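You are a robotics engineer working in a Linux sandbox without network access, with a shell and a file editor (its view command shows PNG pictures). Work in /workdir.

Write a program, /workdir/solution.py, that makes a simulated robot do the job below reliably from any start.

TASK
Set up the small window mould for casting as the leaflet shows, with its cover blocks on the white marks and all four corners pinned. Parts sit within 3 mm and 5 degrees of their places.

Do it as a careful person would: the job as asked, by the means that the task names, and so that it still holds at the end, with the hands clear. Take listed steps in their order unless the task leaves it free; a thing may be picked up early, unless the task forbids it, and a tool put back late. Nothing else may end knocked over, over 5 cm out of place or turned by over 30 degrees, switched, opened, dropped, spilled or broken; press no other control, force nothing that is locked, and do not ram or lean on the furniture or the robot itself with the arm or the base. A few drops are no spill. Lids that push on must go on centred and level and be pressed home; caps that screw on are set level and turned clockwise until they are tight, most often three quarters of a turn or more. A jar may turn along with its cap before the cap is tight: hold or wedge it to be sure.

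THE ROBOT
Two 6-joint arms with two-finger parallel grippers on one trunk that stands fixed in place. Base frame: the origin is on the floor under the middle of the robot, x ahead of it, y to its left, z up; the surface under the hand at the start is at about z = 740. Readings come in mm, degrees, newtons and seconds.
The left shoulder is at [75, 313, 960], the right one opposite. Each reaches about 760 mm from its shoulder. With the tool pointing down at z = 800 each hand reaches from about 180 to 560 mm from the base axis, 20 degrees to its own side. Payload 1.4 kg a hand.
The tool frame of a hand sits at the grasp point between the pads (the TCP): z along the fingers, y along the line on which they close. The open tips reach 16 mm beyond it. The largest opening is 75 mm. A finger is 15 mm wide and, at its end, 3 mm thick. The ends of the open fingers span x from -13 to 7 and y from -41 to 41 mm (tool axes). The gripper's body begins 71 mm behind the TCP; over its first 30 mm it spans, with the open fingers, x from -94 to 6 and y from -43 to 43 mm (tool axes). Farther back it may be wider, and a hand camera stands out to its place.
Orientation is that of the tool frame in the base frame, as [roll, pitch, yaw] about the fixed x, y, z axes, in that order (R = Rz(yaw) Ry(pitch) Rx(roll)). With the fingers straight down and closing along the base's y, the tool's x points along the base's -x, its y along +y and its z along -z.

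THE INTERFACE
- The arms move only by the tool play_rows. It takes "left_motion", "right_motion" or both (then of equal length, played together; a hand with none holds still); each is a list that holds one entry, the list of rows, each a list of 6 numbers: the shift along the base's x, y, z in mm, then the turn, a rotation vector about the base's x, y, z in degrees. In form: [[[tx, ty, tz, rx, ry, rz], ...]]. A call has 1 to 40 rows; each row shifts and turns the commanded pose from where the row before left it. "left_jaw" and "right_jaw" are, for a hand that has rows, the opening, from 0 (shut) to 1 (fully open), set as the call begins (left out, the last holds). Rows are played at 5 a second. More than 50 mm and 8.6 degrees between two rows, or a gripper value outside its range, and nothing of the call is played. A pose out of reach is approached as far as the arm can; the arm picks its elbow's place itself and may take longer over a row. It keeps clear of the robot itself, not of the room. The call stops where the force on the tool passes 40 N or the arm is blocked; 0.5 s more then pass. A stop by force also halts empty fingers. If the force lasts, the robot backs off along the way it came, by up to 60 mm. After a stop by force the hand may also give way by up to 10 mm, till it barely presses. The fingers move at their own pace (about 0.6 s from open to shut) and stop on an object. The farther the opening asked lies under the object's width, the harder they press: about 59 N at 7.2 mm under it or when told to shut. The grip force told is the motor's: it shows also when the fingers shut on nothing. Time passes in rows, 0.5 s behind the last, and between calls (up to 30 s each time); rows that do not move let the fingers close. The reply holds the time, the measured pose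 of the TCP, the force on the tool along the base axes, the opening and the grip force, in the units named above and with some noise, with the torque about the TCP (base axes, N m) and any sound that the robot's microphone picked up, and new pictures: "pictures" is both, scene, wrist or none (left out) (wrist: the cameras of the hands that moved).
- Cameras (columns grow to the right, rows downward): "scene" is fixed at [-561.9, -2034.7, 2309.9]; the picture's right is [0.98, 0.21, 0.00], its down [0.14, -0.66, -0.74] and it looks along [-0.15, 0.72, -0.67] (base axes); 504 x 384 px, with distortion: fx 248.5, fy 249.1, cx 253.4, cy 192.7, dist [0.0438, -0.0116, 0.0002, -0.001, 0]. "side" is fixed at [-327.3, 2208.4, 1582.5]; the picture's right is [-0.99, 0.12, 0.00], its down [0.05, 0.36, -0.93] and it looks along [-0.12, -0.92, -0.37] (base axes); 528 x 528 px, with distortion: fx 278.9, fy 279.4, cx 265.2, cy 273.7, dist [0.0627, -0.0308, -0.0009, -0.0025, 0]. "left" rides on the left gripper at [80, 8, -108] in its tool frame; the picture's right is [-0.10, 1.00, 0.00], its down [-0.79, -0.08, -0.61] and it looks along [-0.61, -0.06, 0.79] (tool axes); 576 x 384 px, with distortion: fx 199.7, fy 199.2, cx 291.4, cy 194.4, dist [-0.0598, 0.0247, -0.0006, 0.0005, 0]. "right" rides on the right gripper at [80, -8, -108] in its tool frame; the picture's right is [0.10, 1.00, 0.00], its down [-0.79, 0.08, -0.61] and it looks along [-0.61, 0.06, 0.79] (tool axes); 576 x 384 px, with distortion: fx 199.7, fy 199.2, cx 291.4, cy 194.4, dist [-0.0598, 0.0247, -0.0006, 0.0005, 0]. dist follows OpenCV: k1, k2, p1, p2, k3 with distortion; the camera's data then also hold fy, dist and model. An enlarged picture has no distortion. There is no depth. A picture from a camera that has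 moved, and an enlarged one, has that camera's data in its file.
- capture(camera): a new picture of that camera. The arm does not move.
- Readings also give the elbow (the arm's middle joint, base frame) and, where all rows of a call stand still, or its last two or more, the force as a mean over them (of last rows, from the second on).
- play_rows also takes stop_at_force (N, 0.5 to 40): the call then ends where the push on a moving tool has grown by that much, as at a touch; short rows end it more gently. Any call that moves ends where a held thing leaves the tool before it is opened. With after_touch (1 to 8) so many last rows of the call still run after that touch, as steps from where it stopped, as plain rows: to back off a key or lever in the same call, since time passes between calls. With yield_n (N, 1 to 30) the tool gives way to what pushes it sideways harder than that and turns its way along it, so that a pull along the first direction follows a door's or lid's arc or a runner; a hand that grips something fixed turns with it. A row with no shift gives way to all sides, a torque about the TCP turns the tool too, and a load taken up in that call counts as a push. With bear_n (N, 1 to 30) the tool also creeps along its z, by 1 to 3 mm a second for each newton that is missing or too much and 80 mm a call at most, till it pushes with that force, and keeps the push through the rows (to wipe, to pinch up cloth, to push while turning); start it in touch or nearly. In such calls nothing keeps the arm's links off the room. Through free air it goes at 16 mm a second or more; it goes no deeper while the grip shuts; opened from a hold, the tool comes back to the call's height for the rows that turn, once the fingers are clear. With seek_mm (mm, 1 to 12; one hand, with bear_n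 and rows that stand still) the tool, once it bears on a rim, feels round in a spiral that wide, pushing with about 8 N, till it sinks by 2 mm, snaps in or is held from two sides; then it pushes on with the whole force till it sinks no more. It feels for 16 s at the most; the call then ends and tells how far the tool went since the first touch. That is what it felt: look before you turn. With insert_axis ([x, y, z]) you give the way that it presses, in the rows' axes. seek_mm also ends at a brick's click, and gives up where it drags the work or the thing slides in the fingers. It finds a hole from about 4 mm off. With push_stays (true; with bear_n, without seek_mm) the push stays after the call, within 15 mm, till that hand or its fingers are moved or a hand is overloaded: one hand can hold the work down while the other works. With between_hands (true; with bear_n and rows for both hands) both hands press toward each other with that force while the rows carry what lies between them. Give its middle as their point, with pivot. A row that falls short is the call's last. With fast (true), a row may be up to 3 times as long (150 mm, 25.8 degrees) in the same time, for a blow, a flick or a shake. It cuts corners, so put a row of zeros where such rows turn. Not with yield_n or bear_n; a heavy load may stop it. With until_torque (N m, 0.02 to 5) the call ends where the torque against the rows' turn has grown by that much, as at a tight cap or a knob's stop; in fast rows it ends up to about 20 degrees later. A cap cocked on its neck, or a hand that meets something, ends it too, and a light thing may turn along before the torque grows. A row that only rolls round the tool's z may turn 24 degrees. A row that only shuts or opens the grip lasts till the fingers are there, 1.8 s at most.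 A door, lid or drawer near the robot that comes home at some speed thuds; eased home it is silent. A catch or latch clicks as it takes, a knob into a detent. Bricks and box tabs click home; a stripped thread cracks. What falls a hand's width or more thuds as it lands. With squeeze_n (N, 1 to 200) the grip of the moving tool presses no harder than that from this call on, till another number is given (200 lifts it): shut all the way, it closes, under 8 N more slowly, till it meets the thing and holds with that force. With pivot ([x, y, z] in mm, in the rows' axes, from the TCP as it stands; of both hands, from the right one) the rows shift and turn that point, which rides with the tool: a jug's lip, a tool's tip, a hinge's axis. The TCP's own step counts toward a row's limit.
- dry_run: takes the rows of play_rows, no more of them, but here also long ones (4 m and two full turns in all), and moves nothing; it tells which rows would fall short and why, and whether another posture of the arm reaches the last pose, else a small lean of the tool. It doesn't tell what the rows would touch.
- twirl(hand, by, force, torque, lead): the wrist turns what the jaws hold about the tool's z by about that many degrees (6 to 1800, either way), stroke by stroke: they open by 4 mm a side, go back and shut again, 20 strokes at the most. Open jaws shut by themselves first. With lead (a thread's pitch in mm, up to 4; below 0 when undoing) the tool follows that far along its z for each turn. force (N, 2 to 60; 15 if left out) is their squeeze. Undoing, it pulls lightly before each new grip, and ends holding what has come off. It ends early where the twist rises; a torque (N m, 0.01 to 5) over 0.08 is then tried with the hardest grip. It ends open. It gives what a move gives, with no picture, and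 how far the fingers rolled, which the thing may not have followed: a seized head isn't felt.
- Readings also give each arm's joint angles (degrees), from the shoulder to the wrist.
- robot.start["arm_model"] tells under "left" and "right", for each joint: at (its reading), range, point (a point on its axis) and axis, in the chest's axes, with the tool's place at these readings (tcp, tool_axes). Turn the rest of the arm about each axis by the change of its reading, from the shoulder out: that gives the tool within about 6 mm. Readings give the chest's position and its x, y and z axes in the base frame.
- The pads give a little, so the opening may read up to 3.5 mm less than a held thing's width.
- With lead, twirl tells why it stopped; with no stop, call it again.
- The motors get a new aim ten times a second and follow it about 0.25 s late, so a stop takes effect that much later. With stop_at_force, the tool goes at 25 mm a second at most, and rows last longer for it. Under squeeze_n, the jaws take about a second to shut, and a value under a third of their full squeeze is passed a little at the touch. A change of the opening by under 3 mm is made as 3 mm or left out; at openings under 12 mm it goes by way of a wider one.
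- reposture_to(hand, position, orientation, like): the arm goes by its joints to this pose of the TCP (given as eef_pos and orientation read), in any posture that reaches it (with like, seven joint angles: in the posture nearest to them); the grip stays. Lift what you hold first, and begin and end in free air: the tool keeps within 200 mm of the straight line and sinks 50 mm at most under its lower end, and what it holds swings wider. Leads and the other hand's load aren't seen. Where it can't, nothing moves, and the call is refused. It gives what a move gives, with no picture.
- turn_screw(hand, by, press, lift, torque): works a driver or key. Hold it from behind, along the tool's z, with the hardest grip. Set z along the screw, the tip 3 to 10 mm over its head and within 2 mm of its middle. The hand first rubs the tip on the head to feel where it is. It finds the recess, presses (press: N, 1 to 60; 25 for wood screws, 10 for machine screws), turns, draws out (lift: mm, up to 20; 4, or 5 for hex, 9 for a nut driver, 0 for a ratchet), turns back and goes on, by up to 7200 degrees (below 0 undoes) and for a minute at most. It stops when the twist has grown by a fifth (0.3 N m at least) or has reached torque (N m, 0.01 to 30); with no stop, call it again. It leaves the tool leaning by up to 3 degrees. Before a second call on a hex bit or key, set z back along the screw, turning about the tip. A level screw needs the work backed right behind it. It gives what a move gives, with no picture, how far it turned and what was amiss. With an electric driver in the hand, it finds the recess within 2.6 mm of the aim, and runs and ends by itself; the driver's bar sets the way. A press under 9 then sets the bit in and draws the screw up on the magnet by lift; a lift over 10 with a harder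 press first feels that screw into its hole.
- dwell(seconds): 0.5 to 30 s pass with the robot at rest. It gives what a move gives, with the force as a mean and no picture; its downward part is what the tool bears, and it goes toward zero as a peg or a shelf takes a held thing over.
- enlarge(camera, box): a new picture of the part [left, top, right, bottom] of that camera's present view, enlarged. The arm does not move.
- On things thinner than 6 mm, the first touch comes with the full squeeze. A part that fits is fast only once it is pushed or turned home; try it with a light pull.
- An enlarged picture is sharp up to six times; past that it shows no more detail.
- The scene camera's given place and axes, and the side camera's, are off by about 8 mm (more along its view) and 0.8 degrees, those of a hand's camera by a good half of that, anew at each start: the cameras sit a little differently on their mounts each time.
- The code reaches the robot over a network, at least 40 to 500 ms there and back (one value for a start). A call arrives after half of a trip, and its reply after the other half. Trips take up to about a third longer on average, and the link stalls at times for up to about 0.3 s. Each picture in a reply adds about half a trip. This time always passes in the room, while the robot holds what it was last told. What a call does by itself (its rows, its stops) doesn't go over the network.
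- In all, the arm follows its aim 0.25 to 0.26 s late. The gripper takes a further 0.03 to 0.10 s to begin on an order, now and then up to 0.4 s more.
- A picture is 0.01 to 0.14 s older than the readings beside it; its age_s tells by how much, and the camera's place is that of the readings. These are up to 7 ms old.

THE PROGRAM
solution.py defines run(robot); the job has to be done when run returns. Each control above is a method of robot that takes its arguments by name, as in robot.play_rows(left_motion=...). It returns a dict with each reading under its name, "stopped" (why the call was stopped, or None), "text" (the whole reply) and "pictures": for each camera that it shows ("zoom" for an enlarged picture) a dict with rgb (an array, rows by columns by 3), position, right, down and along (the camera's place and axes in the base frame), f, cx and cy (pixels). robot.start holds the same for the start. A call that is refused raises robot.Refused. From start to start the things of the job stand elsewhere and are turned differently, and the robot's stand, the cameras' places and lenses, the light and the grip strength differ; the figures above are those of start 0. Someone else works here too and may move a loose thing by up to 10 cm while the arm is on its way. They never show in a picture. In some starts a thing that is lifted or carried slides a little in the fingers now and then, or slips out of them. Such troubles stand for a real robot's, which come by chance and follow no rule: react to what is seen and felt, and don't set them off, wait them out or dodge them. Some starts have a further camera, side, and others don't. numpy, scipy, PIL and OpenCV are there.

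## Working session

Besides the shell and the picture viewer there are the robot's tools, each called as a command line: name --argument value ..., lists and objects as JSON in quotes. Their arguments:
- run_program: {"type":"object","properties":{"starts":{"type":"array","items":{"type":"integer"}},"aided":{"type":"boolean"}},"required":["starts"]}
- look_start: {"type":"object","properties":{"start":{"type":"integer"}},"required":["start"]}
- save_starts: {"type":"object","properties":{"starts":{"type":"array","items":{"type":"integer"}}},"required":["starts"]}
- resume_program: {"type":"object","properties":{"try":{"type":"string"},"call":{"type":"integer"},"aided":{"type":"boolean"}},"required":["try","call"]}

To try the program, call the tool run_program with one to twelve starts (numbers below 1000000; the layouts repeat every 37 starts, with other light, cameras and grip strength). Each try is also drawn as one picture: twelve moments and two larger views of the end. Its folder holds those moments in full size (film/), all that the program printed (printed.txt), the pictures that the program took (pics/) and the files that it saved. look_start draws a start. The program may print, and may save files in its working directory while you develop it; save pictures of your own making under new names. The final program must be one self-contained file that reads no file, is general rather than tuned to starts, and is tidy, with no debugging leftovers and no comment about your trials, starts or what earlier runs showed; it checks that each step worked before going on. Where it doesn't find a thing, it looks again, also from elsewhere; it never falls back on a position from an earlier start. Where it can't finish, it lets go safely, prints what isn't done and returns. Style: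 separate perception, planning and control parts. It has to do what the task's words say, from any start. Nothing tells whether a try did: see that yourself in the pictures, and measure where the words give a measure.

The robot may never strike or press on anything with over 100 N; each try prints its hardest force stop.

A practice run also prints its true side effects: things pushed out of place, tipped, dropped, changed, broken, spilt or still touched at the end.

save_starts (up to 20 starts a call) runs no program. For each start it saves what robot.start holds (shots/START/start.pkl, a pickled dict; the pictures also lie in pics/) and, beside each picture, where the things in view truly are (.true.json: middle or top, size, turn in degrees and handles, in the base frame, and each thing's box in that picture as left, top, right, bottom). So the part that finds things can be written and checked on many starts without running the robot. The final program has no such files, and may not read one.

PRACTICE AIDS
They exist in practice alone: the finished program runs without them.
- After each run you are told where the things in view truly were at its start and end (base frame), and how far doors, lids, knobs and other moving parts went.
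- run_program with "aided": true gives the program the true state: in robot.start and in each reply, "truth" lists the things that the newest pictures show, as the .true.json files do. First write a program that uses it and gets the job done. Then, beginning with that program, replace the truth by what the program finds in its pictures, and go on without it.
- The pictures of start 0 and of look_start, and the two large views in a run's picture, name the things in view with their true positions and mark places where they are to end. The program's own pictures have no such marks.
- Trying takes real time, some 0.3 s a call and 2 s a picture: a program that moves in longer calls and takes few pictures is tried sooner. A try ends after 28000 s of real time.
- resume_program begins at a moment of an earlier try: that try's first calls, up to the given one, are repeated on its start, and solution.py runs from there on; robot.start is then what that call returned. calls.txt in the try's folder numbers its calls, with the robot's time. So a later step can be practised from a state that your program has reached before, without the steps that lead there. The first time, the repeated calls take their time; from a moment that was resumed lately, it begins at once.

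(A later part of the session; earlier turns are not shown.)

```bash
cd /workdir && cat dev/rk.py dev/t8.py dev/lib.py dev/ed.py dev/hooks.py; ls dev | head -80
```

```text
# offline raking / dragging on recorded first states
import sys; sys.path.insert(0,'dev')
from p1 import *
import top
ims=[]
def with_offset(J,z4):
    for h in J.hands if z4 is not None else ():
        M=h.model; r,t=M.anchor(); M.x=M.x.copy(); M.x[9]=z4; M.offset=(forward('right',M.MIDDLE)-forward('right',M.MIDDLE+M._bend(M.MIDDLE,0.0)*(0,0,1,1,1,1)))[:3,3]
        M.robot_place=shift(*t-M.anchor()[1])@M.robot_place
def place(J,k,n=9):
    for t,g in list(zip(J.all_of(k),k.goals))[:n]: t.pose=g; t.goal=g
def trial(J,r):
    line=f'{r} c={[round(h.model.offset[0]) for h in J.hands]}'; extra=[]; first=[Thing(t.kind,t.pose) for t in J.things]; P=Planner(J); K=os.environ.get('K','BFP')
    def rake(due,kind):
        nonlocal line
        for _ in range(8):
            t0=time.time(); m=P.next_rake(due)
            if m is None: break
            T=m.end@m.grasp.tool
            if m.stroke is None: m.thing.pose=m.end; line+=f'\n   rod {m.hand.side} to {m.end[:2,3]} r{m.risk:.0f} {time.time()-t0:.0f}s'; continue
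            t=m.stroke.pushed; R=Raking(J,t); line+=f'\n   {kind.name} {t.centre[:2].round()} a{R.awkwardness(t.pose):.1f} '
            t.pose=R.outcomes(m.stroke)[0]; P.unrakable.clear()
            line+=f'{m.hand.side} r{m.risk:.0f} len{norm(m.stroke.motion[:3,3]):.0f} lean{180-lean_of(T):.0f} tilt{np.degrees(np.arcsin(abs(m.end[2,0]))):.0f} x{m.grasp.tool[0,3]:.0f} -> {t.centre[:2].round()} a{R.awkwardness(t.pose):.1f} {time.time()-t0:.0f}s'
            extra.extend([(Thing(m.thing.kind,m.end),(255,0,0)),(Thing(m.thing.kind,m.stroke.motion@m.end),(255,170,0)),(Thing(kind,t.pose),(0,160,0))])
        for t in P.unrakable:
            if t.kind is kind: line+=f'\n   {kind.name} {t.centre[:2].round()} a{Raking(J,t).awkwardness(t.pose):.1f} NONE'
    for t,g in zip([t for t in J.all_of(BLOCK) if not Raking(J,t).needed],BLOCK.goals): t.pose=g; t.goal=g
    if 'B' in K: rake(BLOCK,BLOCK)
    place(J,BLOCK)
    if 'P' in K: rake(ROD,PIN)
    for k in (ROD,BAR): place(J,k)
    if 'F' in K:
      for i in range(3):
        t0=time.time(); m=Planner(J).next_move(FRAME)
        if i or m is None or m.goal is None or m.risk>9: line+='\n   frame '+('NONE' if m is None else f'{m.hand.side} r{m.risk:.1f} lean{180-lean_of(m.start@m.grasp.tool):.0f} '+('DRAG' if m.stroke else 'goal' if m.goal is not None else 'stage'))+f' {time.time()-t0:.0f}s'
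        if m is None or m.goal is not None: break
        m.thing.pose=m.stroke.motion@m.thing.pose if m.stroke else m.end; extra.append((Thing(FRAME,m.thing.pose),(0,0,255)))
    print(line,flush=True); return top.draw(first,extra,title=r)
if __name__=='__main__':
  for r in sys.argv[1:]:
    J=load_state(r,int(sorted(glob.glob(f'runs/{r}/state*'))[0][-8:-4])); with_offset(J,float(os.environ['Z']) if 'Z' in os.environ else None)
    ims.append(trial(J,r))
  grid(ims,2,os.environ.get('OUT','pics/mont.png'))
import re,glob,numpy as np
num=lambda s:np.array([float(x) for x in re.findall(r'-?\d+\.?\d*',s)])
for f in sorted(glob.glob('runs/0*/log.txt')):
    L=open(f).read().split('\n')
    for i,l in enumerate(L):
        m=re.search(r'MOVE (\d+).*(left|right) risk(\S+) .*-> (\[.*?\]) lean(\d+) RAKE (corner pin|cover block) (\[.*?\]) by (\[.*?\]) grip(\[.*?\])',l)
        if not m: continue
        k=m[6]; p=num(m[7]); by=num(m[8]); rod=num(m[4])
        ax=[re.search(r'z-axis (\[.*?\])',x)[1] for x in L[max(i-30,0):i] if 'IDENT' in x and k+' at' in x and 'z-axis' in x]
        rest=L[i+1:]; j=next((j for j,x in enumerate(rest) if x.startswith('MOVE')),len(rest)); rest=rest[:j]
        if any('no free way' in x for x in rest[:12]): continue
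        aft=[re.search(r'at (\[.*?\]) z-axis (\[.*?\])',x) for x in rest if 'IDENT' in x and k+' at' in x and 'z-axis' in x]
        if not aft: print(f[5:-8],k,p,by,'lost'); continue
        q=num(aft[0][1])[:2]; u=by/np.linalg.norm(by); a=num(ax[-1])[:2] if ax else u*0; low=p-rod; low=low-u*(low@u); hl=np.linalg.norm(low); low/=hl
        print(f[5:-8],k[:6],m[2][0],p,'len',round(np.linalg.norm(by)),'axis.push %.1f axis.low %.1f'%(a@u,a@low),'got',round((q-p)@u),'to low end',round((q-p)@low),'half',round(hl),'lean',m[5],'risk',m[3])
import glob,os,pickle,json,time,sys
_root=os.path.dirname(os.path.dirname(os.path.abspath(__file__)))
for _f in sorted(glob.glob(_root+'/src/*.py')): exec(compile(open(_f).read(),_f,'exec'))
np.set_printoptions(precision=2,suppress=True,linewidth=170)
def loadpic(f):
    d=json.load(open(f.replace('.png','.json')))
    for k in ('position','right','down','along'): d[k]=np.array(d[k])
    d['rgb']=cv2.imread(f)[:,:,::-1].copy()
    return d
def given(p):
    U,_,V=np.linalg.svd(np.c_[p['right'],p['down'],p['along']]); return frame(U@V,p['position'])
def save(f,rgb): cv2.imwrite(f,np.ascontiguousarray(rgb[:,:,::-1]))
def overlay(view,sights,x,k=1,w=None):
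    im=cv2.resize(view.rgb,None,fx=k,fy=k,interpolation=cv2.INTER_CUBIC); n=0
    for s in sights:
        if s.view is not view: continue
        if not s.choose(x): continue
        s.slopes(x,np.eye(7))
        st,ex=s.scan(4); good=(st*np.exp(-.5*(ex/.7)**2)).max(1)>.3
        for u,g in zip(s.pixels,good):
            a,b=np.rint((u+.5)*k-.5).astype(int); im[b:b+(2 if k>1 else 1),a:a+(2 if k>1 else 1)]=(0,255,0) if g else (255,0,0)
    return im
def grid(ims,cols,f='pics/mont.png'):
    ims=list(ims)
    while len(ims)%cols: ims.append(ims[0]*0)
    save(f,np.vstack([np.hstack(ims[i:i+cols]) for i in range(0,len(ims),cols)]))
def fit_geometry(builder,P,fixed,obs,widths=(2.5,2,1.5,1,1,.8),prior=1.5,blockers=lambda o:[],verbose=True):
    """obs: list of dict(views=[View], rel=pose in camera)."""
    P=dict(P); names=[k for k in P if k not in fixed]
    for width in widths:
        B=Shape(*builder(P)); V0=B.corners; dV=[]
        for k in names:
            Q=dict(P);Q[k]+=.01; dV.append((corners_of(*builder(Q))-V0)/.01)
        dV=np.array(dV); dP=dV[:,B.ends[:,0]]*(1-B.fraction)[None,:,None]+dV[:,B.ends[:,1]]*B.fraction[None,:,None]
        H=np.eye(len(names))/prior**2; g=np.zeros(len(names)); keep=[]; sup=[]; rs=[]
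        for o in obs:
            Js=[];Ks=[];ws=[];ms=[]
            for v in o['views']:
                s=Sight(v,B,lambda x:o['rel']@twist(x),blockers(o))
                if not s.choose(np.zeros(6)): continue
                J=np.stack([s.offsets(.001*c)/.001 for c in np.eye(6)],1)
                K=np.stack([((v.project(carry(o['rel'],B.points[s.index]+.01*d[s.index]))-s.pixels)*s.normal).sum(1)/.01 for d in dP],1)
                st,ex=s.scan(int(3*width)+2); w=st*np.exp(-.5*(ex/width)**2); k=w.argmax(1); r=np.arange(len(k))
                Js.append(J);Ks.append(K);ws.append(w[r,k]);ms.append(np.clip(ex[r,k],-20,20))
            if not Js: continue
            J,K,w,m=np.vstack(Js),np.vstack(Ks),np.hstack(ws),np.hstack(ms)
            A=inv(J.T@(J*w[:,None])+np.eye(6)*.1); Bm=J.T@(K*w[:,None]); b=J.T@(w*m)
            H+=K.T@(K*w[:,None])-Bm.T@A@Bm; g+=K.T@(w*m)-Bm.T@A@b; keep.append((o,A,Bm,b)); sup.append(np.mean(w>.3)); rs.append(np.sqrt((w*m*m).sum()/w.sum()))
        d=np.linalg.solve(H,g)*1.3
        for k,x in zip(names,d): P[k]+=x
        for o,A,Bm,b in keep: o['rel']=o['rel']@twist(A@(b*1.3-Bm@d))
        if verbose: print('w',width,'sup',np.mean(sup).round(3),'rms',np.mean(rs).round(3),'maxstep',np.abs(d).max().round(2))
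    sg=np.sqrt(np.diag(inv(H)))
    print(', '.join(f'{k}={P[k]:.2f}'+(f'(±{s:.2f})' if s>.1 else '') for k,s in zip(names,sg)))
    return P
def survey(s):
    D=pickle.load(open(f'runs/010_start{s}/data.pkl','rb'))
    for d in D:
        for p in d['pics']: p['rgb']=cv2.imdecode(p['rgb'],1)
    return D
SURVEYED=[0,1,3,5,8,10,12,15,16,20,30,34]
def loadrun(f):
    D=pickle.load(open(f,'rb'))
    for d in D:
        for p in d['pics']: p['rgb']=cv2.imdecode(p['rgb'],1)
    return D

def corners_of(S,O=(),bores=()): return np.vstack(list(S)+list(O)+[ring(x,y,z,r) for _,x,y,*e,r in bores for z in e])
def loaddata(f):
    D=pickle.load(open(f+'/data.pkl','rb'))
    for d in D['shots']:
        for p in d['pics']: p['rgb']=cv2.imdecode(p['rgb'],1)
    return D
def reshot(d,camera=None):
    return Shot(d['pics'],d.get('camera',d['camera0']) if camera is None else camera,d.get('cov',d['cov0']),d['seat'],d['opening'])
def triangulate(rays):
    A=sum(np.eye(3)-np.outer(d,d) for o,d in rays); b=sum((np.eye(3)-np.outer(d,d))@o for o,d in rays); return np.linalg.solve(A,b)
def truth_of(D):
    out={}
    for d in D['shots']:
        for t in d['truth'] or []: out[t['name'],tuple(np.round(t['centre'][:2]))]=t
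    return list(out.values())
NAMES={'cover block':BLOCK,'ribbed rod':ROD,'short grille bar':BAR,'core frame':FRAME,'long mould wall':LONG_WALL,'short mould wall':SHORT_WALL,'corner pin':PIN,'bar rest':RACK,'pin block':PIN_BLOCK}
def models_of(D):
    out={}
    for h,m in D['models'].items(): out[h]=ArmModel(h,np.eye(4)); out[h].__dict__.update(m); 'offset' in m or [out[h].refit() for _ in range(3)]
    return out
def true_things(D):
    T=truth_of(D); b=[t for t in T if t['name']=='mould pallet']; out=[]
    if b: W=inv(flat(*b[0]['centre'][:2],745,b[0]['yaw']+90))
    else:
        p=np.mean([inv(m.stand)[:2,3] for m in models_of(D).values()],0); W=inv(flat(*(np.round((p-(20,0))/50)*50+(30,0)),745))
    for t in T:
        k=NAMES.get(t['name'])
        if k is None: continue
        x,y,z=t['centre']; a=t['yaw']
        if k is PIN: P=flat(x,y,z,a+270)@frame(rot('y',90))@shift(0,0,-23) if t['tilt']>45 else flat(x,y,z-23,a)
        elif k in(ROD,BAR): P=flat(x,y,z,a)
        elif k is RACK: P=flat(x,y,740,a+90)
        else: P=flat(x,y,740,a)@shift(0,{LONG_WALL:-13.5,SHORT_WALL:-13}.get(k,0),0)
        out.append(Thing(k,W@P))
    return W,out
RUNS={0:'runs/022_start0',**{s:f'runs/023_start{s}' for s in range(2,13)}}
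def shots_of(D):
    Ms=models_of(D); out=[]
    for d in D['shots']:
        sh=reshot(d,d['camera'] if d.get('fixed') else Ms[d['side']].camera(d['q'])); sh.n=d['n']; sh.side=d['side']
        if not d.get('fixed'): sh.cov=Ms[d['side']].camera_spread(d['q'])
        out.append(sh)
    return out

BENCH_BACK = Kind('back of the bench', Shape([box(388, 700, -175, 350, TABLE, 270), box(335, 700, -620, -280, TABLE, 46)], spacing=50))
SAMPLE,LEAFLET=BACKDROP,LEAFLET_SIDE
KINDS={k.name:k for k in STEPS+(RACK,PIN_BLOCK,MOULD,TRUNK,BENCH_BACK,SAMPLE,LEAFLET)}; KINDS['sample window']=SAMPLE; KINDS['half of the leaflet stand']=LEAFLET
def load2(f):
    D=pickle.load(open(f+'/data.pkl','rb')); return {d['n']:d for d in D['shots']},D
def shot2(d):
    pics=[dict(p,rgb=cv2.imdecode(p['rgb'],1)[:,:,::-1]) for p in d['pics']]
    sh=Shot(pics,d.get('camera',d['camera0']),d.get('cov',d['cov0']),d['seat'],d['opening']); sh.n=d['n']
    if 'hands' in d: sh.hands=[(s,p,m) for s,(p,m) in zip([PALM,FINGERS[1],FINGERS[-1]]*2,d['hands'])]
    things=[Thing(KINDS[n],P) for n,P,g in d['things']]
    for t,(n,P,g) in zip(things,d['things']): t.goal=P if g else None
    return sh,things
def show_measure(d,k=-1,which='after'):
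    sh,things=shot2(d); ims=[]
    if not d['measures']: return [v.rgb for v in sh.views]
    m=d['measures'][k]; t=things[m['index']]; t.pose=m[which]; sh.camera=m['camera2' if which=='after' else 'camera']
    S=sh.sights(t.kind.shape,lambda x:inv(sh.camera)@t.pose,sh.blockers(things,t),gap=3)
    for v in sh.views:
        im=overlay(v,S,np.zeros(7)).copy(); im=cv2.resize(im,(576,384)); cv2.putText(im,str(d['n']),(5,20),0,.7,(255,255,0),2); ims.append(im)
    return ims
def show_all(d,k=0,scale=1):
    sh,things=shot2(d); v=sh.views[k]
    S=[s for t in things if t.kind not in(TRUNK,BENCH_BACK,SAMPLE,LEAFLET) for s in sh.sights(t.kind.shape,lambda x,t=t:inv(sh.camera)@t.pose,sh.blockers(things,t),gap=3)]
    return overlay(v,S,np.zeros(7),scale).copy()
def load_state(run,n):
    src=open(_root+'/dev/hooks.py').read(); env=dict(globals(),JOB=[None],WORLD=[None])
    exec(src[src.index('def thaw'):src.index("@hook(Job,'review')")],env)
    return env['thaw'](pickle.load(open(f'{_root}/runs/{run}/'+(f'state{n:04d}.pkl' if n else 'last.pkl'),'rb')),None)
def path(f): return f if f.startswith('dev/') else 'src/'+f+('' if f.endswith('.py') else '.py')
def sub(f,a,b):
    f=path(f); s=open(f).read(); assert s.count(a)==1,(f,a[:80],s.count(a)); open(f,'w').write(s.replace(a,b))
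def cut(f,a,b,new):
    f=path(f); s=open(f).read(); i=s.index(a); j=s.index(b,i) if b else len(s); open(f,'w').write(s[:i]+new+s[j:])

import pickle,contextlib,time,traceback,sys
cv2.setNumThreads(1); np.set_printoptions(precision=1,suppress=True,linewidth=200)
WALL=collections.Counter(); DATA=[]; JOB=[None]; SPY=[None]; WORLD=[None]
TN={'cover block':'cover block','ribbed rod':'ribbed rod','grille bar':'short grille bar','core frame':'core frame','long wall':'long mould wall','short wall':'short mould wall','corner pin':'corner pin','bar rest':'bar rest','pin block':'pin block'}
def pack(p): return {k:(cv2.imencode('.jpg',np.ascontiguousarray(v[:,:,::-1]),[1,97])[1] if k=='rgb' else v) for k,v in p.items()}
class Spy:
    def __init__(s,r): s.r=r; s.start=r.start; s.Refused=r.Refused; s.n=0; s.t=0; s.pics=[]; s.truth=r.start.get('truth'); s.world(s.truth)
    def world(s,truth):
        for t in truth or []:
            if t['name']=='mould pallet' and WORLD[0] is None: WORLD[0]=inv(flat(*t['centre'][:2],745,wrap(t['yaw']+90,180)))
    def __getattr__(s,name):
        def call(**k):
            w=time.time(); out=getattr(s.r,name)(**k); key=name+'P'*bool(k.get('pictures')); WALL[key]+=time.time()-w; WALL['n'+key]+=1; s.n+=1; s.t=out.get('t',s.t)
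            if out.get('stopped'): print('STOP',s.n,out['stopped'])
            for l in out['text'].split('\n'):
                if 'out of reach' in l or 'short by' in l: print('SHORTROW',s.n,l[:400],[(h,out[h+'_eef_pos'],out[h+'_joint angles']) for h in SIDES if l.startswith(h)])
            snd=[l for l in out['text'].split('\n') if 'sound' in l.lower() or 'heard' in l.lower()]
            if snd: print('SOUND',s.n,snd)
            if k.get('pictures'): s.pics=[]; s.truth=out.get('truth'); s.world(s.truth)
            s.pics+=list((out.get('pictures') or {}).values()); s.last=out
            return out
        return call
def terr(thing):
    T=[t for t in SPY[0].truth or [] if t['name']==TN.get(thing.kind.name)]
    if not T or WORLD[0] is None: return ''
    c=carry(thing.pose,(thing.kind.shape.corners.min(0)+thing.kind.shape.corners.max(0))/2)
    t=min(T,key=lambda t:norm(carry(WORLD[0],t['centre'])-c)); return f" err{c-carry(WORLD[0],t['centre'])} yaw{wrap(yaw_of(thing.pose)-t['yaw']-yaw_of(WORLD[0]),180):.0f} tilt{t['tilt']}"
def state(): return [(t.kind.name,t.pose,t.goal is not None) for t in JOB[0].things]
def hook(owner,name):
    def deco(f):
        old=getattr(owner,name) if owner else globals()[name]
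        new=lambda *a,**k: f(old,*a,**k)
        setattr(owner,name,new) if owner else globals().__setitem__(name,new)
    return deco
@hook(Hand,'shoot')
def _(old,self,focus=()):
    shot=old(self,focus); shot.n=self.robot.n
    shot.rec=dict(n=self.robot.n,side=self.side,q=self.q,opening=self.opening,pics=[pack(p) for p in self.robot.pics],truth=self.robot.truth,camera0=shot.camera,cov0=shot.cov,seat=self.model.seat,
                  held=self.held and (self.held.kind.name,self.grip),things=state(),measures=[])
    DATA.append(shot.rec); return shot
CALLS=[]
@hook(Hand,'_read')
def _(old,self,reply):
    out=old(self,reply)
    if hasattr(self,'aim'): CALLS.append(dict(n=self.robot.n,side=self.side,by=[f.name for f in traceback.extract_stack(limit=9) if f.name not in('_','<lambda>')],q=self.q,aim=backward(self.side,self.aim),bias=self.bias,load=self.load(self.q),tool=self.tool,force=reply[self.side+'_wrist_force'],opening=self.opening))
    return out
ROUTES=[]
@hook(Hand,'travel')
def _(old,self,qs,gaps,rest=3): ROUTES.append(dict(n=self.robot.n,side=self.side,tools=self.tools(qs).astype(np.float32),gaps=gaps,held=self.held and self.held.kind.name)); return old(self,qs,gaps,rest)
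@hook(Scout,'__init__')
def _(old,self,robot): JOB[0]=self; old(self,robot)
@hook(Scout,'look')
def _(old,self,hand,focus=()):
    shot=old(self,hand,focus); shot.rec.update(camera=shot.camera,cov=shot.cov,fixed=shot.fixed,hands=[(p,m) for _,p,m in shot.hands],things=state())
    if self.floor<0: print(f'    look {shot.n} {hand.side[0]} '+(f"fix{untwist(inv(shot.rec['camera0'])@shot.camera)}" if shot.fixed else 'free'))
    return shot
@hook(None,'measure')
def _(old,shot,thing,things,cov,starts=None):
    before,c0=thing.pose,thing.centre; cam=shot.camera; scov=shot.cov; fit,cov2=old(shot,thing,things,cov,starts)
    shot.rec['measures'].append(dict(index=things.index(thing),before=before,after=thing.pose,cov=cov,starts=starts,camera=cam,camera2=shot.camera,scov=scov))
    print(f'      measure n{fit.count} sup{fit.support:.2f} sc{fit.score:.0f} d{np.r_[thing.centre-c0,step(before,thing.pose)[3:]]} sig{np.sqrt(np.diag(cov2))[:3]} cam{carry(shot.camera@inv(cam),c0)-c0}'+terr(thing)); return fit,cov2
@hook(Hand,'settle')
def _(old,self,*a,**k):
    n=self.robot.n; miss=old(self,*a,**k); print(f'    settle {self.robot.n} x{self.robot.n-n} {miss}'); return miss
@hook(None,'find_things')
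def _(old,chart,kind,things,count,fallen=False,phantoms=()):
    F=old(chart,kind,things,count,fallen,phantoms)
    print(f'  stock {kind.name}',[(*t.centre[:2].round(),*np.round(t.dev,2)) for t in F].__repr__().replace('np.float64','').replace('np.float32',''),'FALLEN' if fallen else '' if len(F)>=count else 'SHORT'); return F
@hook(Scout,'identify')
def _(old,self,thing):
    try: old(self,thing)
    except Missing: print(f'  IDENT {SPY[0].n} no {thing.kind.name} at {thing.centre.round()}'); raise
    print(f'  IDENT {SPY[0].n} {thing.kind.name} at {thing.centre.round()} z-axis {thing.pose[:3,2]}'+terr(thing))
@hook(Worker,'carry_out')
def _(old,self,m):
    f=lambda P:f"{carry(P,m.thing.kind.centre)[:2].round()} lean{180-lean_of(P@m.grasp.tool):.0f}"
    print(f'MOVE {SPY[0].n} {m.thing.kind.name} {m.hand.side} risk{m.risk:.1f} {f(m.start)} -> {f(m.end)} '+('goal' if m.goal is not None else 'handover' if m.onward else 'stage' if not m.stroke else f"RAKE {m.stroke.pushed.kind.name} {m.stroke.pushed.centre[:2].round()} by {m.stroke.motion[:2,3].round()}" if m.stroke.pushed else f"DRAG to {carry(m.stroke.motion,m.thing.centre)[:2].round()} turn {yaw_of(m.stroke.motion):.0f}")+f' grip{carry(inv(m.grasp.tool),m.thing.kind.centre)} askew{int(m.grasp.rough)}'); old(self,m)
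    m=m.onward or m
    if m.stroke: return
    print(f'  CHECK {SPY[0].n} off {m.thing.centre-carry(m.end,m.thing.kind.centre)}',np.array(m.thing.misfit(m.end)))
@hook(Worker,'pick')
def _(old,self,m): old(self,m); print(f'  picked {SPY[0].n} opening {m.hand.opening}')
@hook(Worker,'lower')
def _(old,self,hand,tools,press):
    ok=old(self,hand,tools,press); print(f'  lower {SPY[0].n} {ok} {step(tools[-1],hand.tools(hand.q,hand.weight if press else 0))}'); return ok
@hook(Job,'judge')
def _(old,self,thing,goal,strict):
    ok=old(self,thing,goal,strict)
    if not ok and not self.move or self.move and self.move.thing is not thing: print(f'REVIEW {SPY[0].n} {thing.kind.name} {ok} {thing.centre-carry(goal,thing.kind.centre)}',np.array(thing.misfit(goal)))
    return ok
BENCH_BACK = Kind('back of the bench', Shape([box(388, 700, -175, 350, TABLE, 270), box(335, 700, -620, -280, TABLE, 46)], spacing=50))
SAMPLE,LEAFLET=BACKDROP,LEAFLET_SIDE
KINDS={k.name:k for k in STEPS+(RACK,PIN_BLOCK,MOULD,TRUNK,BENCH_BACK,SAMPLE,LEAFLET)}; KINDS['sample window']=SAMPLE; KINDS['half of the leaflet stand']=LEAFLET
def freeze(J):
    gi=lambda t,g:None if g is None else [x is g for x in t.kind.goals].index(True)
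    return dict(n=SPY[0].n,world=WORLD[0],things=[(t.kind.name,t.pose,gi(t,t.goal),gi(t,t.bound_for)) for t in J.things],bare=J.is_bare and J.is_bare.args,
        lost=[(t.kind.name,t.pose) for t in J.lost],doubtful=[J.things.index(t) for t in J.doubtful if t in J.things],
        hands=[{**{k:v for k,v in h.__dict__.items() if k not in('robot','model','held')},'model':dict(h.model.__dict__,sightings=list(h.model.sightings)),'held':h.held and J.things.index(h.held)} for h in J.hands],
        rest={k:v for k,v in J.__dict__.items() if k in('rng','floor')})
def thaw(S,robot):
    J=Job.__new__(Job); J.__dict__.update(S['rest']); JOB[0]=J; WORLD[0]=S['world']; J.things=[]; J.hands=[]; J.robot=robot
    for n,P,g,*b in S['things']:
        t=Thing(KINDS[n],P); t.goal,t.bound_for=(None if x is None else t.kind.goals[x] for x in (g,(b or [None])[0])); J.things.append(t)
    J.trunk,J.mould=J.things[:2]; J.is_bare=S['bare'] and functools.partial(look_up,*S['bare'])
    J.planner,J.move,J.setbacks,J.phantoms=Planner(J),None,collections.Counter(),[]; J.lost=[Thing(KINDS[n],P) for n,P in S.get('lost',[])]; J.doubtful=[J.things[i] for i in S.get('doubtful',[])]
    for d in S['hands']:
        h=Hand.__new__(Hand); h.halts=0; h.__dict__.update(d); h.robot=robot; h.model=ArmModel.__new__(ArmModel); h.model.__dict__.update(d['model']); h.model.offset=d['model'].get('offset',np.zeros(3)); 'offset' in d['model'] or [h.model.refit() for _ in range(3)]; h.held=d['held'] and J.things[d['held']]; J.hands.append(h)
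    return J
@hook(Job,'review')
def _(old,self):
    pickle.dump(freeze(self),open(f'state{SPY[0].n:04d}.pkl','wb')); print(f'STATE {SPY[0].n} cpu {time.process_time():.0f} mem {__import__("resource").getrusage(0).ru_maxrss//1000}')
    if sum(self.setbacks.values())>DEV_SETBACKS or SPY[0].n>DEV_CALLS: raise RuntimeError('dev limit')
    return old(self)
@hook(Job,'free_hands')
def _(old,self):
    if any(h.held or h.adrift for h in self.hands): print('RECOVER',SPY[0].n,[(h.held and h.held.kind.name,h.adrift,h.opening) for h in self.hands])
    old(self)
DEV_SETBACKS=24; DEV_CALLS=2000
_run=run; PROFILE=False
def run(robot):
    import cProfile; prof=cProfile.Profile(time.process_time) if PROFILE else cProfile.Profile(); PROFILE and prof.enable()
    t0=time.process_time(); spy=SPY[0]=Spy(robot)
    with open('log.txt','w',buffering=1) as f, contextlib.redirect_stdout(f):
        try: (globals().get('experiment') or _run)(spy)
        except Exception as e: print('EXC',repr(e),[f'{x.name}:{x.lineno}' for x in traceback.extract_tb(e.__traceback__) if x.name not in('_','<lambda>')])
        finally:
            J=JOB[0]; print('calls',spy.n,'t',spy.t,'cpu',round(time.process_time()-t0),'placed',sum(t.goal is not None for t in J.things))
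            prof.disable(); prof.dump_stats('prof.out'); print('wall',{k:round(v) for k,v in WALL.items()})
            pickle.dump(freeze(J),open('last.pkl','wb'))
            pickle.dump(dict(shots=DATA,calls=CALLS,routes=ROUTES,models={h.side:h.model.__dict__ for h in J.hands},things=state(),world=WORLD[0]),open('data.pkl','wb'))
    print(''.join(open('log.txt').readlines()[-3:]))
a1.py
a2.py
a3.py
a4.py
a5.py
a6.py
a7.py
a8.py
a9.py
b1.py
b2.py
b3.py
b4.py
b5.py
b6.py
basefit.pkl
be.py
c1.py
c2.py
c3.py
c4.py
c5.py
c6.py
c7.py
c8.py
cc.py
cov.py
e1.py
e10.py
e11.py
e12.py
e13.py
e2.py
e3.py
e4.py
e5.py
e6.py
e7.py
e8.py
e9.py
ed.py
ee.py
ex_base.py
far.pkl
fb.py
found0.pkl
found10.pkl
found11.pkl
found12.pkl
found2.pkl
found3.pkl
found4.pkl
found5.pkl
found6.pkl
found7.pkl
found8.pkl
found9.pkl
foundbak
g1.py
g10.py
g2.py
g3.py
g4.py
g5.py
g6.py
g7.py
g8.py
g9.py
hooks.py
kin0.py
lay.py
layouts.pkl
layouts.py
lib.py
m0.pkl
mk.py
mk0.py
mont.py
p1.py
p2.py
```

```bash
cd /workdir && export OMP_NUM_THREADS=1 && python dev/t8.py | cut -c1-190; grep -v "^    " runs/050_start127/log.txt | sed -n 1,70p | cut -c1-220
```

```text
045_start32 cover  r [ 286. -173.] len 131 axis.push 0.0 axis.low 0.0 got 112 to low end -5 half 100 lean 46 risk 7.5
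045_start32 corner l [337. 195.] len 100 axis.push -0.1 axis.low -1.0 got 77 to low end -5 half 108 lean 60 risk 15.2
046_start1 cover  r [ 252. -298.] len 88 axis.push 0.0 axis.low 0.0 got 74 to low end -4 half 103 lean 44 risk 7.8
046_start1 corner l [314. 235.] len 113 axis.push -0.7 axis.low 0.8 got 48 to low end 51 half 101 lean 39 risk 17.1
046_start1 corner l [333. 168.] len 133 axis.push -0.3 axis.low -1.0 got 123 to low end -19 half 108 lean 68 risk 15.0
046_start1 corner l [345. 358.] len 149 axis.push 0.5 axis.low 0.9 got 87 to low end -37 half 99 lean 55 risk 14.9
046_start15 corner l [315. 153.] len 59 axis.push 0.8 axis.low -0.6 got 26 to low end 32 half 110 lean 44 risk 35.6
046_start15 corner l [319. 194.] len 96 axis.push 0.6 axis.low -0.8 got 53 to low end 31 half 110 lean 51 risk 25.8
046_start15 corner l [319. 132.] len 143 axis.push 1.0 axis.low -0.2 got 10 to low end 23 half 111 lean 52 risk 15.0
046_start15 corner l [315. 107.] len 116 axis.push 1.0 axis.low -0.1 got 79 to low end 13 half 107 lean 68 risk 14.8
046_start15 corner l [329. 298.] len 68 axis.push 0.9 axis.low -0.5 got 17 to low end 29 half 118 lean 42 risk 28.4
046_start15 corner l [336. 332.] len 75 axis.push 1.0 axis.low -0.1 got 34 to low end -5 half 94 lean 63 risk 26.4
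046_start15 corner l [301. 333.] len 86 axis.push 0.9 axis.low -0.6 got 28 to low end 36 half 108 lean 39 risk 24.5
046_start15 corner l [305. 378.] len 71 axis.push 1.0 axis.low -0.1 got 54 to low end 61 half 109 lean 62 risk 16.4
046_start19 corner l [334. 305.] len 160 axis.push -0.3 axis.low -0.9 got 92 to low end -47 half 114 lean 53 risk 18.1
046_start24 cover  r [ 340. -247.] len 159 axis.push 0.0 axis.low 0.0 got 144 to low end -1 half 110 lean 46 risk 7.7
046_start32 cover  r [ 285. -173.] len 96 axis.push 0.0 axis.low 0.0 got 88 to low end -3 half 102 lean 32 risk 7.7
046_start32 corner l [339. 196.] len 41 axis.push -0.6 axis.low -0.8 got 31 to low end -21 half 97 lean 44 risk 26.9
048_start58 corner l [357. 243.] len 63 axis.push -1.0 axis.low 0.2 got 46 to low end 3 half 116 lean 45 risk 11.8
049_start103 corner r [309. 212.] len 36 axis.push 0.5 axis.low 0.9 got 18 to low end -10 half 107 lean 57 risk 28.3
049_start103 corner l [288. 208.] len 38 axis.push 1.0 axis.low -0.3 got 17 to low end 29 half 102 lean 46 risk 22.9
049_start103 corner r [319. 222.] len 43 axis.push 0.5 axis.low 0.9 got 25 to low end -15 half 110 lean 58 risk 31.0
049_start103 corner l [291. 214.] len 40 axis.push -0.8 axis.low -0.6 got -96 to low end -82 half 104 lean 22 risk 18.9
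049_start103 corner l [314. 136.] len 147 axis.push 0.4 axis.low -0.9 got 27 to low end 87 half 108 lean 60 risk 12.4
049_start103 corner l [323. 227.] len 114 axis.push -0.4 axis.low -0.9 got 75 to low end -43 half 113 lean 38 risk 19.4
049_start106 cover  r [ 285. -173.] len 96 axis.push 0.0 axis.low 0.0 got 83 to low end 0 half 95 lean 45 risk 7.6
049_start106 corner l [339. 196.] len 43 axis.push -0.6 axis.low -0.8 got 32 to low end -21 half 102 lean 30 risk 27.3
049_start108 cover  r [ 264. -158.] len 125 axis.push 0.0 axis.low 0.0 got 110 to low end -4 half 107 lean 45 risk 8.3
049_start108 corner l [275. 173.] len 49 axis.push 0.8 axis.low -0.7 got 31 to low end 26 half 98 lean 46 risk 11.4
049_start108 corner l [314. 229.] len 79 axis.push -1.0 axis.low -0.3 got 62 to low end -17 half 109 lean 33 risk 19.5
049_start90 cover  r [ 289. -266.] len 157 axis.push 0.0 axis.low 0.0 got 142 to low end -7 half 104 lean 60 risk 8.3
049_start90 corner l [321. 151.] len 159 axis.push 1.0 axis.low 0.3 got 16 to low end -35 half 109 lean 69 risk 17.7
050_start114 corner l [238. 207.] len 58 axis.push -1.0 axis.low -0.2 got 8 to low end -25 half 83 lean 50 risk 17.3
050_start115 corner l [291. 155.] len 59 axis.push 0.9 axis.low -0.6 got 18 to low end 24 half 88 lean 56 risk 18.2
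050_start115 corner l [281. 183.] len 56 axis.push 1.0 axis.low 0.1 got 3 to low end -33 half 86 lean 56 risk 17.9
050_start115 corner l [290. 108.] len 79 axis.push 0.1 axis.low 1.0 got 80 to low end 1 half 103 lean 50 risk 11.5
050_start116 cover  r [ 393. -233.] len 40 axis.push 0.0 axis.low 0.0 got 27 to low end 0 half 106 lean 62 risk 36.9
050_start116 cover  r [ 369. -249.] len 56 axis.push 0.0 axis.low 0.0 got 41 to low end -3 half 73 lean 67 risk 27.4
050_start122 cover  r [ 346. -203.] len 159 axis.push 0.0 axis.low 0.0 got 147 to low end -4 half 110 lean 43 risk 8.6
050_start127 cover  r [ 289. -267.] len 143 axis.push 0.0 axis.low 0.0 got 136 to low end -11 half 102 lean 45 risk 8.0
050_start137 corner l [437. 277.] len 160 axis.push -0.5 axis.low -0.8 got 93 to low end -61 half 115 lean 49 risk 9.6
050_start143 cover  r [ 285. -173.] len 109 axis.push 0.0 axis.low 0.0 got 100 to low end -5 half 104 lean 46 risk 7.5
050_start143 corner l [337. 196.] len 143 axis.push 0.9 axis.low 0.5 got 16 to low end -28 half 105 lean 41 risk 22.0
050_start143 corner l [305. 202.] len 58 axis.push -0.7 axis.low -0.8 got 24 to low end -20 half 91 lean 49 risk 30.5
  stock long wall [((15.0), (351.0), (0.9), (0.54)), ((48.0), (544.0), (0.72), (0.49))] 
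  stock short wall [((-42.0), (217.0), (0.95), (0.68)), ((-39.0), (431.0), (0.66), (0.61))] 
  stock core frame [((265.0), (-68.0), (0.92), (0.57))] 
  stock pin block [((210.0), (265.0), (0.91), (0.7))] 
  stock bar rest [((-38.0), (-317.0), (0.56), (0.57))] 
  stock grille bar [((-40.0), (-301.0), (0.75), (0.87)), ((-36.0), (-336.0), (0.69), (0.88)), ((-41.0), (-263.0), (0.71), (0.8)), ((-43.0), (-222.0), (0.7), (0.78))] 
  stock ribbed rod [((-34.0), (-412.0), (0.97), (0.7)), ((-37.0), (-374.0), (0.67), (0.71))] 
  stock corner pin [((266.0), (182.0), (0.99), (0.84)), ((319.0), (151.0), (0.92), (0.87)), ((178.0), (445.0), (0.76), (0.83)), ((5.0), (284.0), (0.67), (0.76))] 
  stock cover block [((217.0), (-442.0), (0.87), (0.82)), ((53.0), (-464.0), (0.79), (0.78)), ((289.0), (-267.0), (0.75), (0.8)), ((172.0), (-460.0), (0.74), (0.77))] 
STATE 75 cpu 58 mem 260
MOVE 75 cover block right risk10.2 [  53. -464.] lean6 -> [-39. -65.] lean6 stage grip[-0.2  0.  14.5] askew0
  picked 86 opening 19.8
  lower 98 True [-0.3 -0.4  1.6  0.1 -0.1  0. ]
  CHECK 102 off [ 0.7 -1.   0. ] [1.2 0.2]
STATE 102 cpu 62 mem 260
MOVE 102 cover block left risk4.6 [-39. -66.] lean12 -> [ 92. 100.] lean12 goal grip[ 0.1  0.  14.4] askew0
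  picked 115 opening 19.8
  lower 129 True [-0.1  0.   1.7  0.1  0.2 -0.1]
  CHECK 133 off [ 0.7 -1.8 -0. ] [1.9 0.3]
STATE 133 cpu 64 mem 260
MOVE 137 cover block right risk7.5 [ 218. -442.] lean36 -> [  92. -100.] lean36 goal grip[ 7.7  0.  11.2] askew0
  picked 151 opening 19.8
  lower 168 False [ 1.  -0.   3.6 -0.  -0.3 -0.2]
  lower 189 True [ 0.4  1.1  1.6  0.1 -0.1 -0. ]
  CHECK 196 off [ 1.9 -0.5  0. ] [2.  0.7]
STATE 196 cpu 70 mem 260
MOVE 199 cover block right risk6.0 [ 173. -460.] lean48 -> [-92. 100.] lean48 goal grip[ 1.7  0.  15.5] askew0
  picked 209 opening 19.8
  lower 225 True [ 0.2 -0.4  0.6 -0.1  0.2 -0. ]
  CHECK 232 off [ 0.4 -0.   0.3] [0.4 0.2]
STATE 232 cpu 73 mem 260
  IDENT 238 cover block at [ 289. -267.    3.] z-axis [ 0. -0.  1.]
MOVE 242 ribbed rod right risk8.0 [ -33. -411.] lean16 -> [ 290. -373.] lean45 RAKE cover block [ 289. -267.] by [-138.   38.] grip[-0.5  0.   9. ] askew0
  picked 250 opening 4.6
RECOVER 260 [(None, False, 37.6), ('ribbed rod', False, 4.9)]
  lower 269 True [ 0.5 -0.1  2.2 -0.   0.1  0.2]
  IDENT 279 ribbed rod at [ -34. -413.   15.] z-axis [ 0.  -0.3  1. ]
STATE 279 cpu 95 mem 260
  stock cover block [((154.0), (-241.0), (0.86), (0.9))] FALLEN
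  IDENT 293 cover block at [ 155. -241.    3.] z-axis [-0. -0.  1.]
MOVE 296 cover block right risk4.9 [ 155. -241.] lean30 -> [ -92. -100.] lean30 goal grip[ 1.   0.  16.1] askew0
  picked 307 opening 19.8
  lower 317 True [ 0.5  0.6  1.1  0.2 -0.   0. ]
  CHECK 321 off [-0.2  1.2 -0.1] [1.3 0.3]
STATE 321 cpu 105 mem 260
  IDENT 328 corner pin at [321. 151.   4.] z-axis [-0.8 -0.6 -0. ]
MOVE 332 ribbed rod left risk26.5 [ -36. -375.] lean38 -> [298. 267.] lean42 RAKE corner pin [321. 151.] by [-131.  -90.] grip[90.9  0.  49.7] askew0
  picked 341 opening 4.9
RECOVER 352 [('ribbed rod', False, 4.9), (None, False, 37.6)]
the left hand finds no free way
RECOVER 352 [('ribbed rod', False, 4.9), (None, False, 37.6)]
there is no place for the ribbed rod in the left hand
RECOVER 352 [('ribbed rod', False, 4.9), (None, False, 37.6)]
there is no place for the ribbed rod in the left hand
RECOVER 352 [('ribbed rod', False, 4.9), (None, False, 37.6)]
there is no place for the ribbed rod in the left hand
RECOVER 352 [('ribbed rod', False, 4.9), (None, False, 37.6)]
there is no place for the ribbed rod in the left hand
RECOVER 352 [('ribbed rod', False, 4.9), (None, False, 37.6)]
there is no place for the ribbed rod in the left hand
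RECOVER 352 [('ribbed rod', False, 4.9), (None, False, 37.6)]
there is no place for the ribbed rod in the left hand
RECOVER 352 [('ribbed rod', False, 4.9), (None, False, 37.6)]
there is no place for the ribbed rod in the left hand
RECOVER 352 [('ribbed rod', False, 4.9), (None, False, 37.6)]
there is no place for the ribbed rod in the left hand
RECOVER 352 [('ribbed rod', False, 4.9), (None, False, 37.6)]
there is no place for the ribbed rod in the left hand
RECOVER 352 [('ribbed rod', False, 4.9), (None, False, 37.6)]
there is no place for the ribbed rod in the left hand
```

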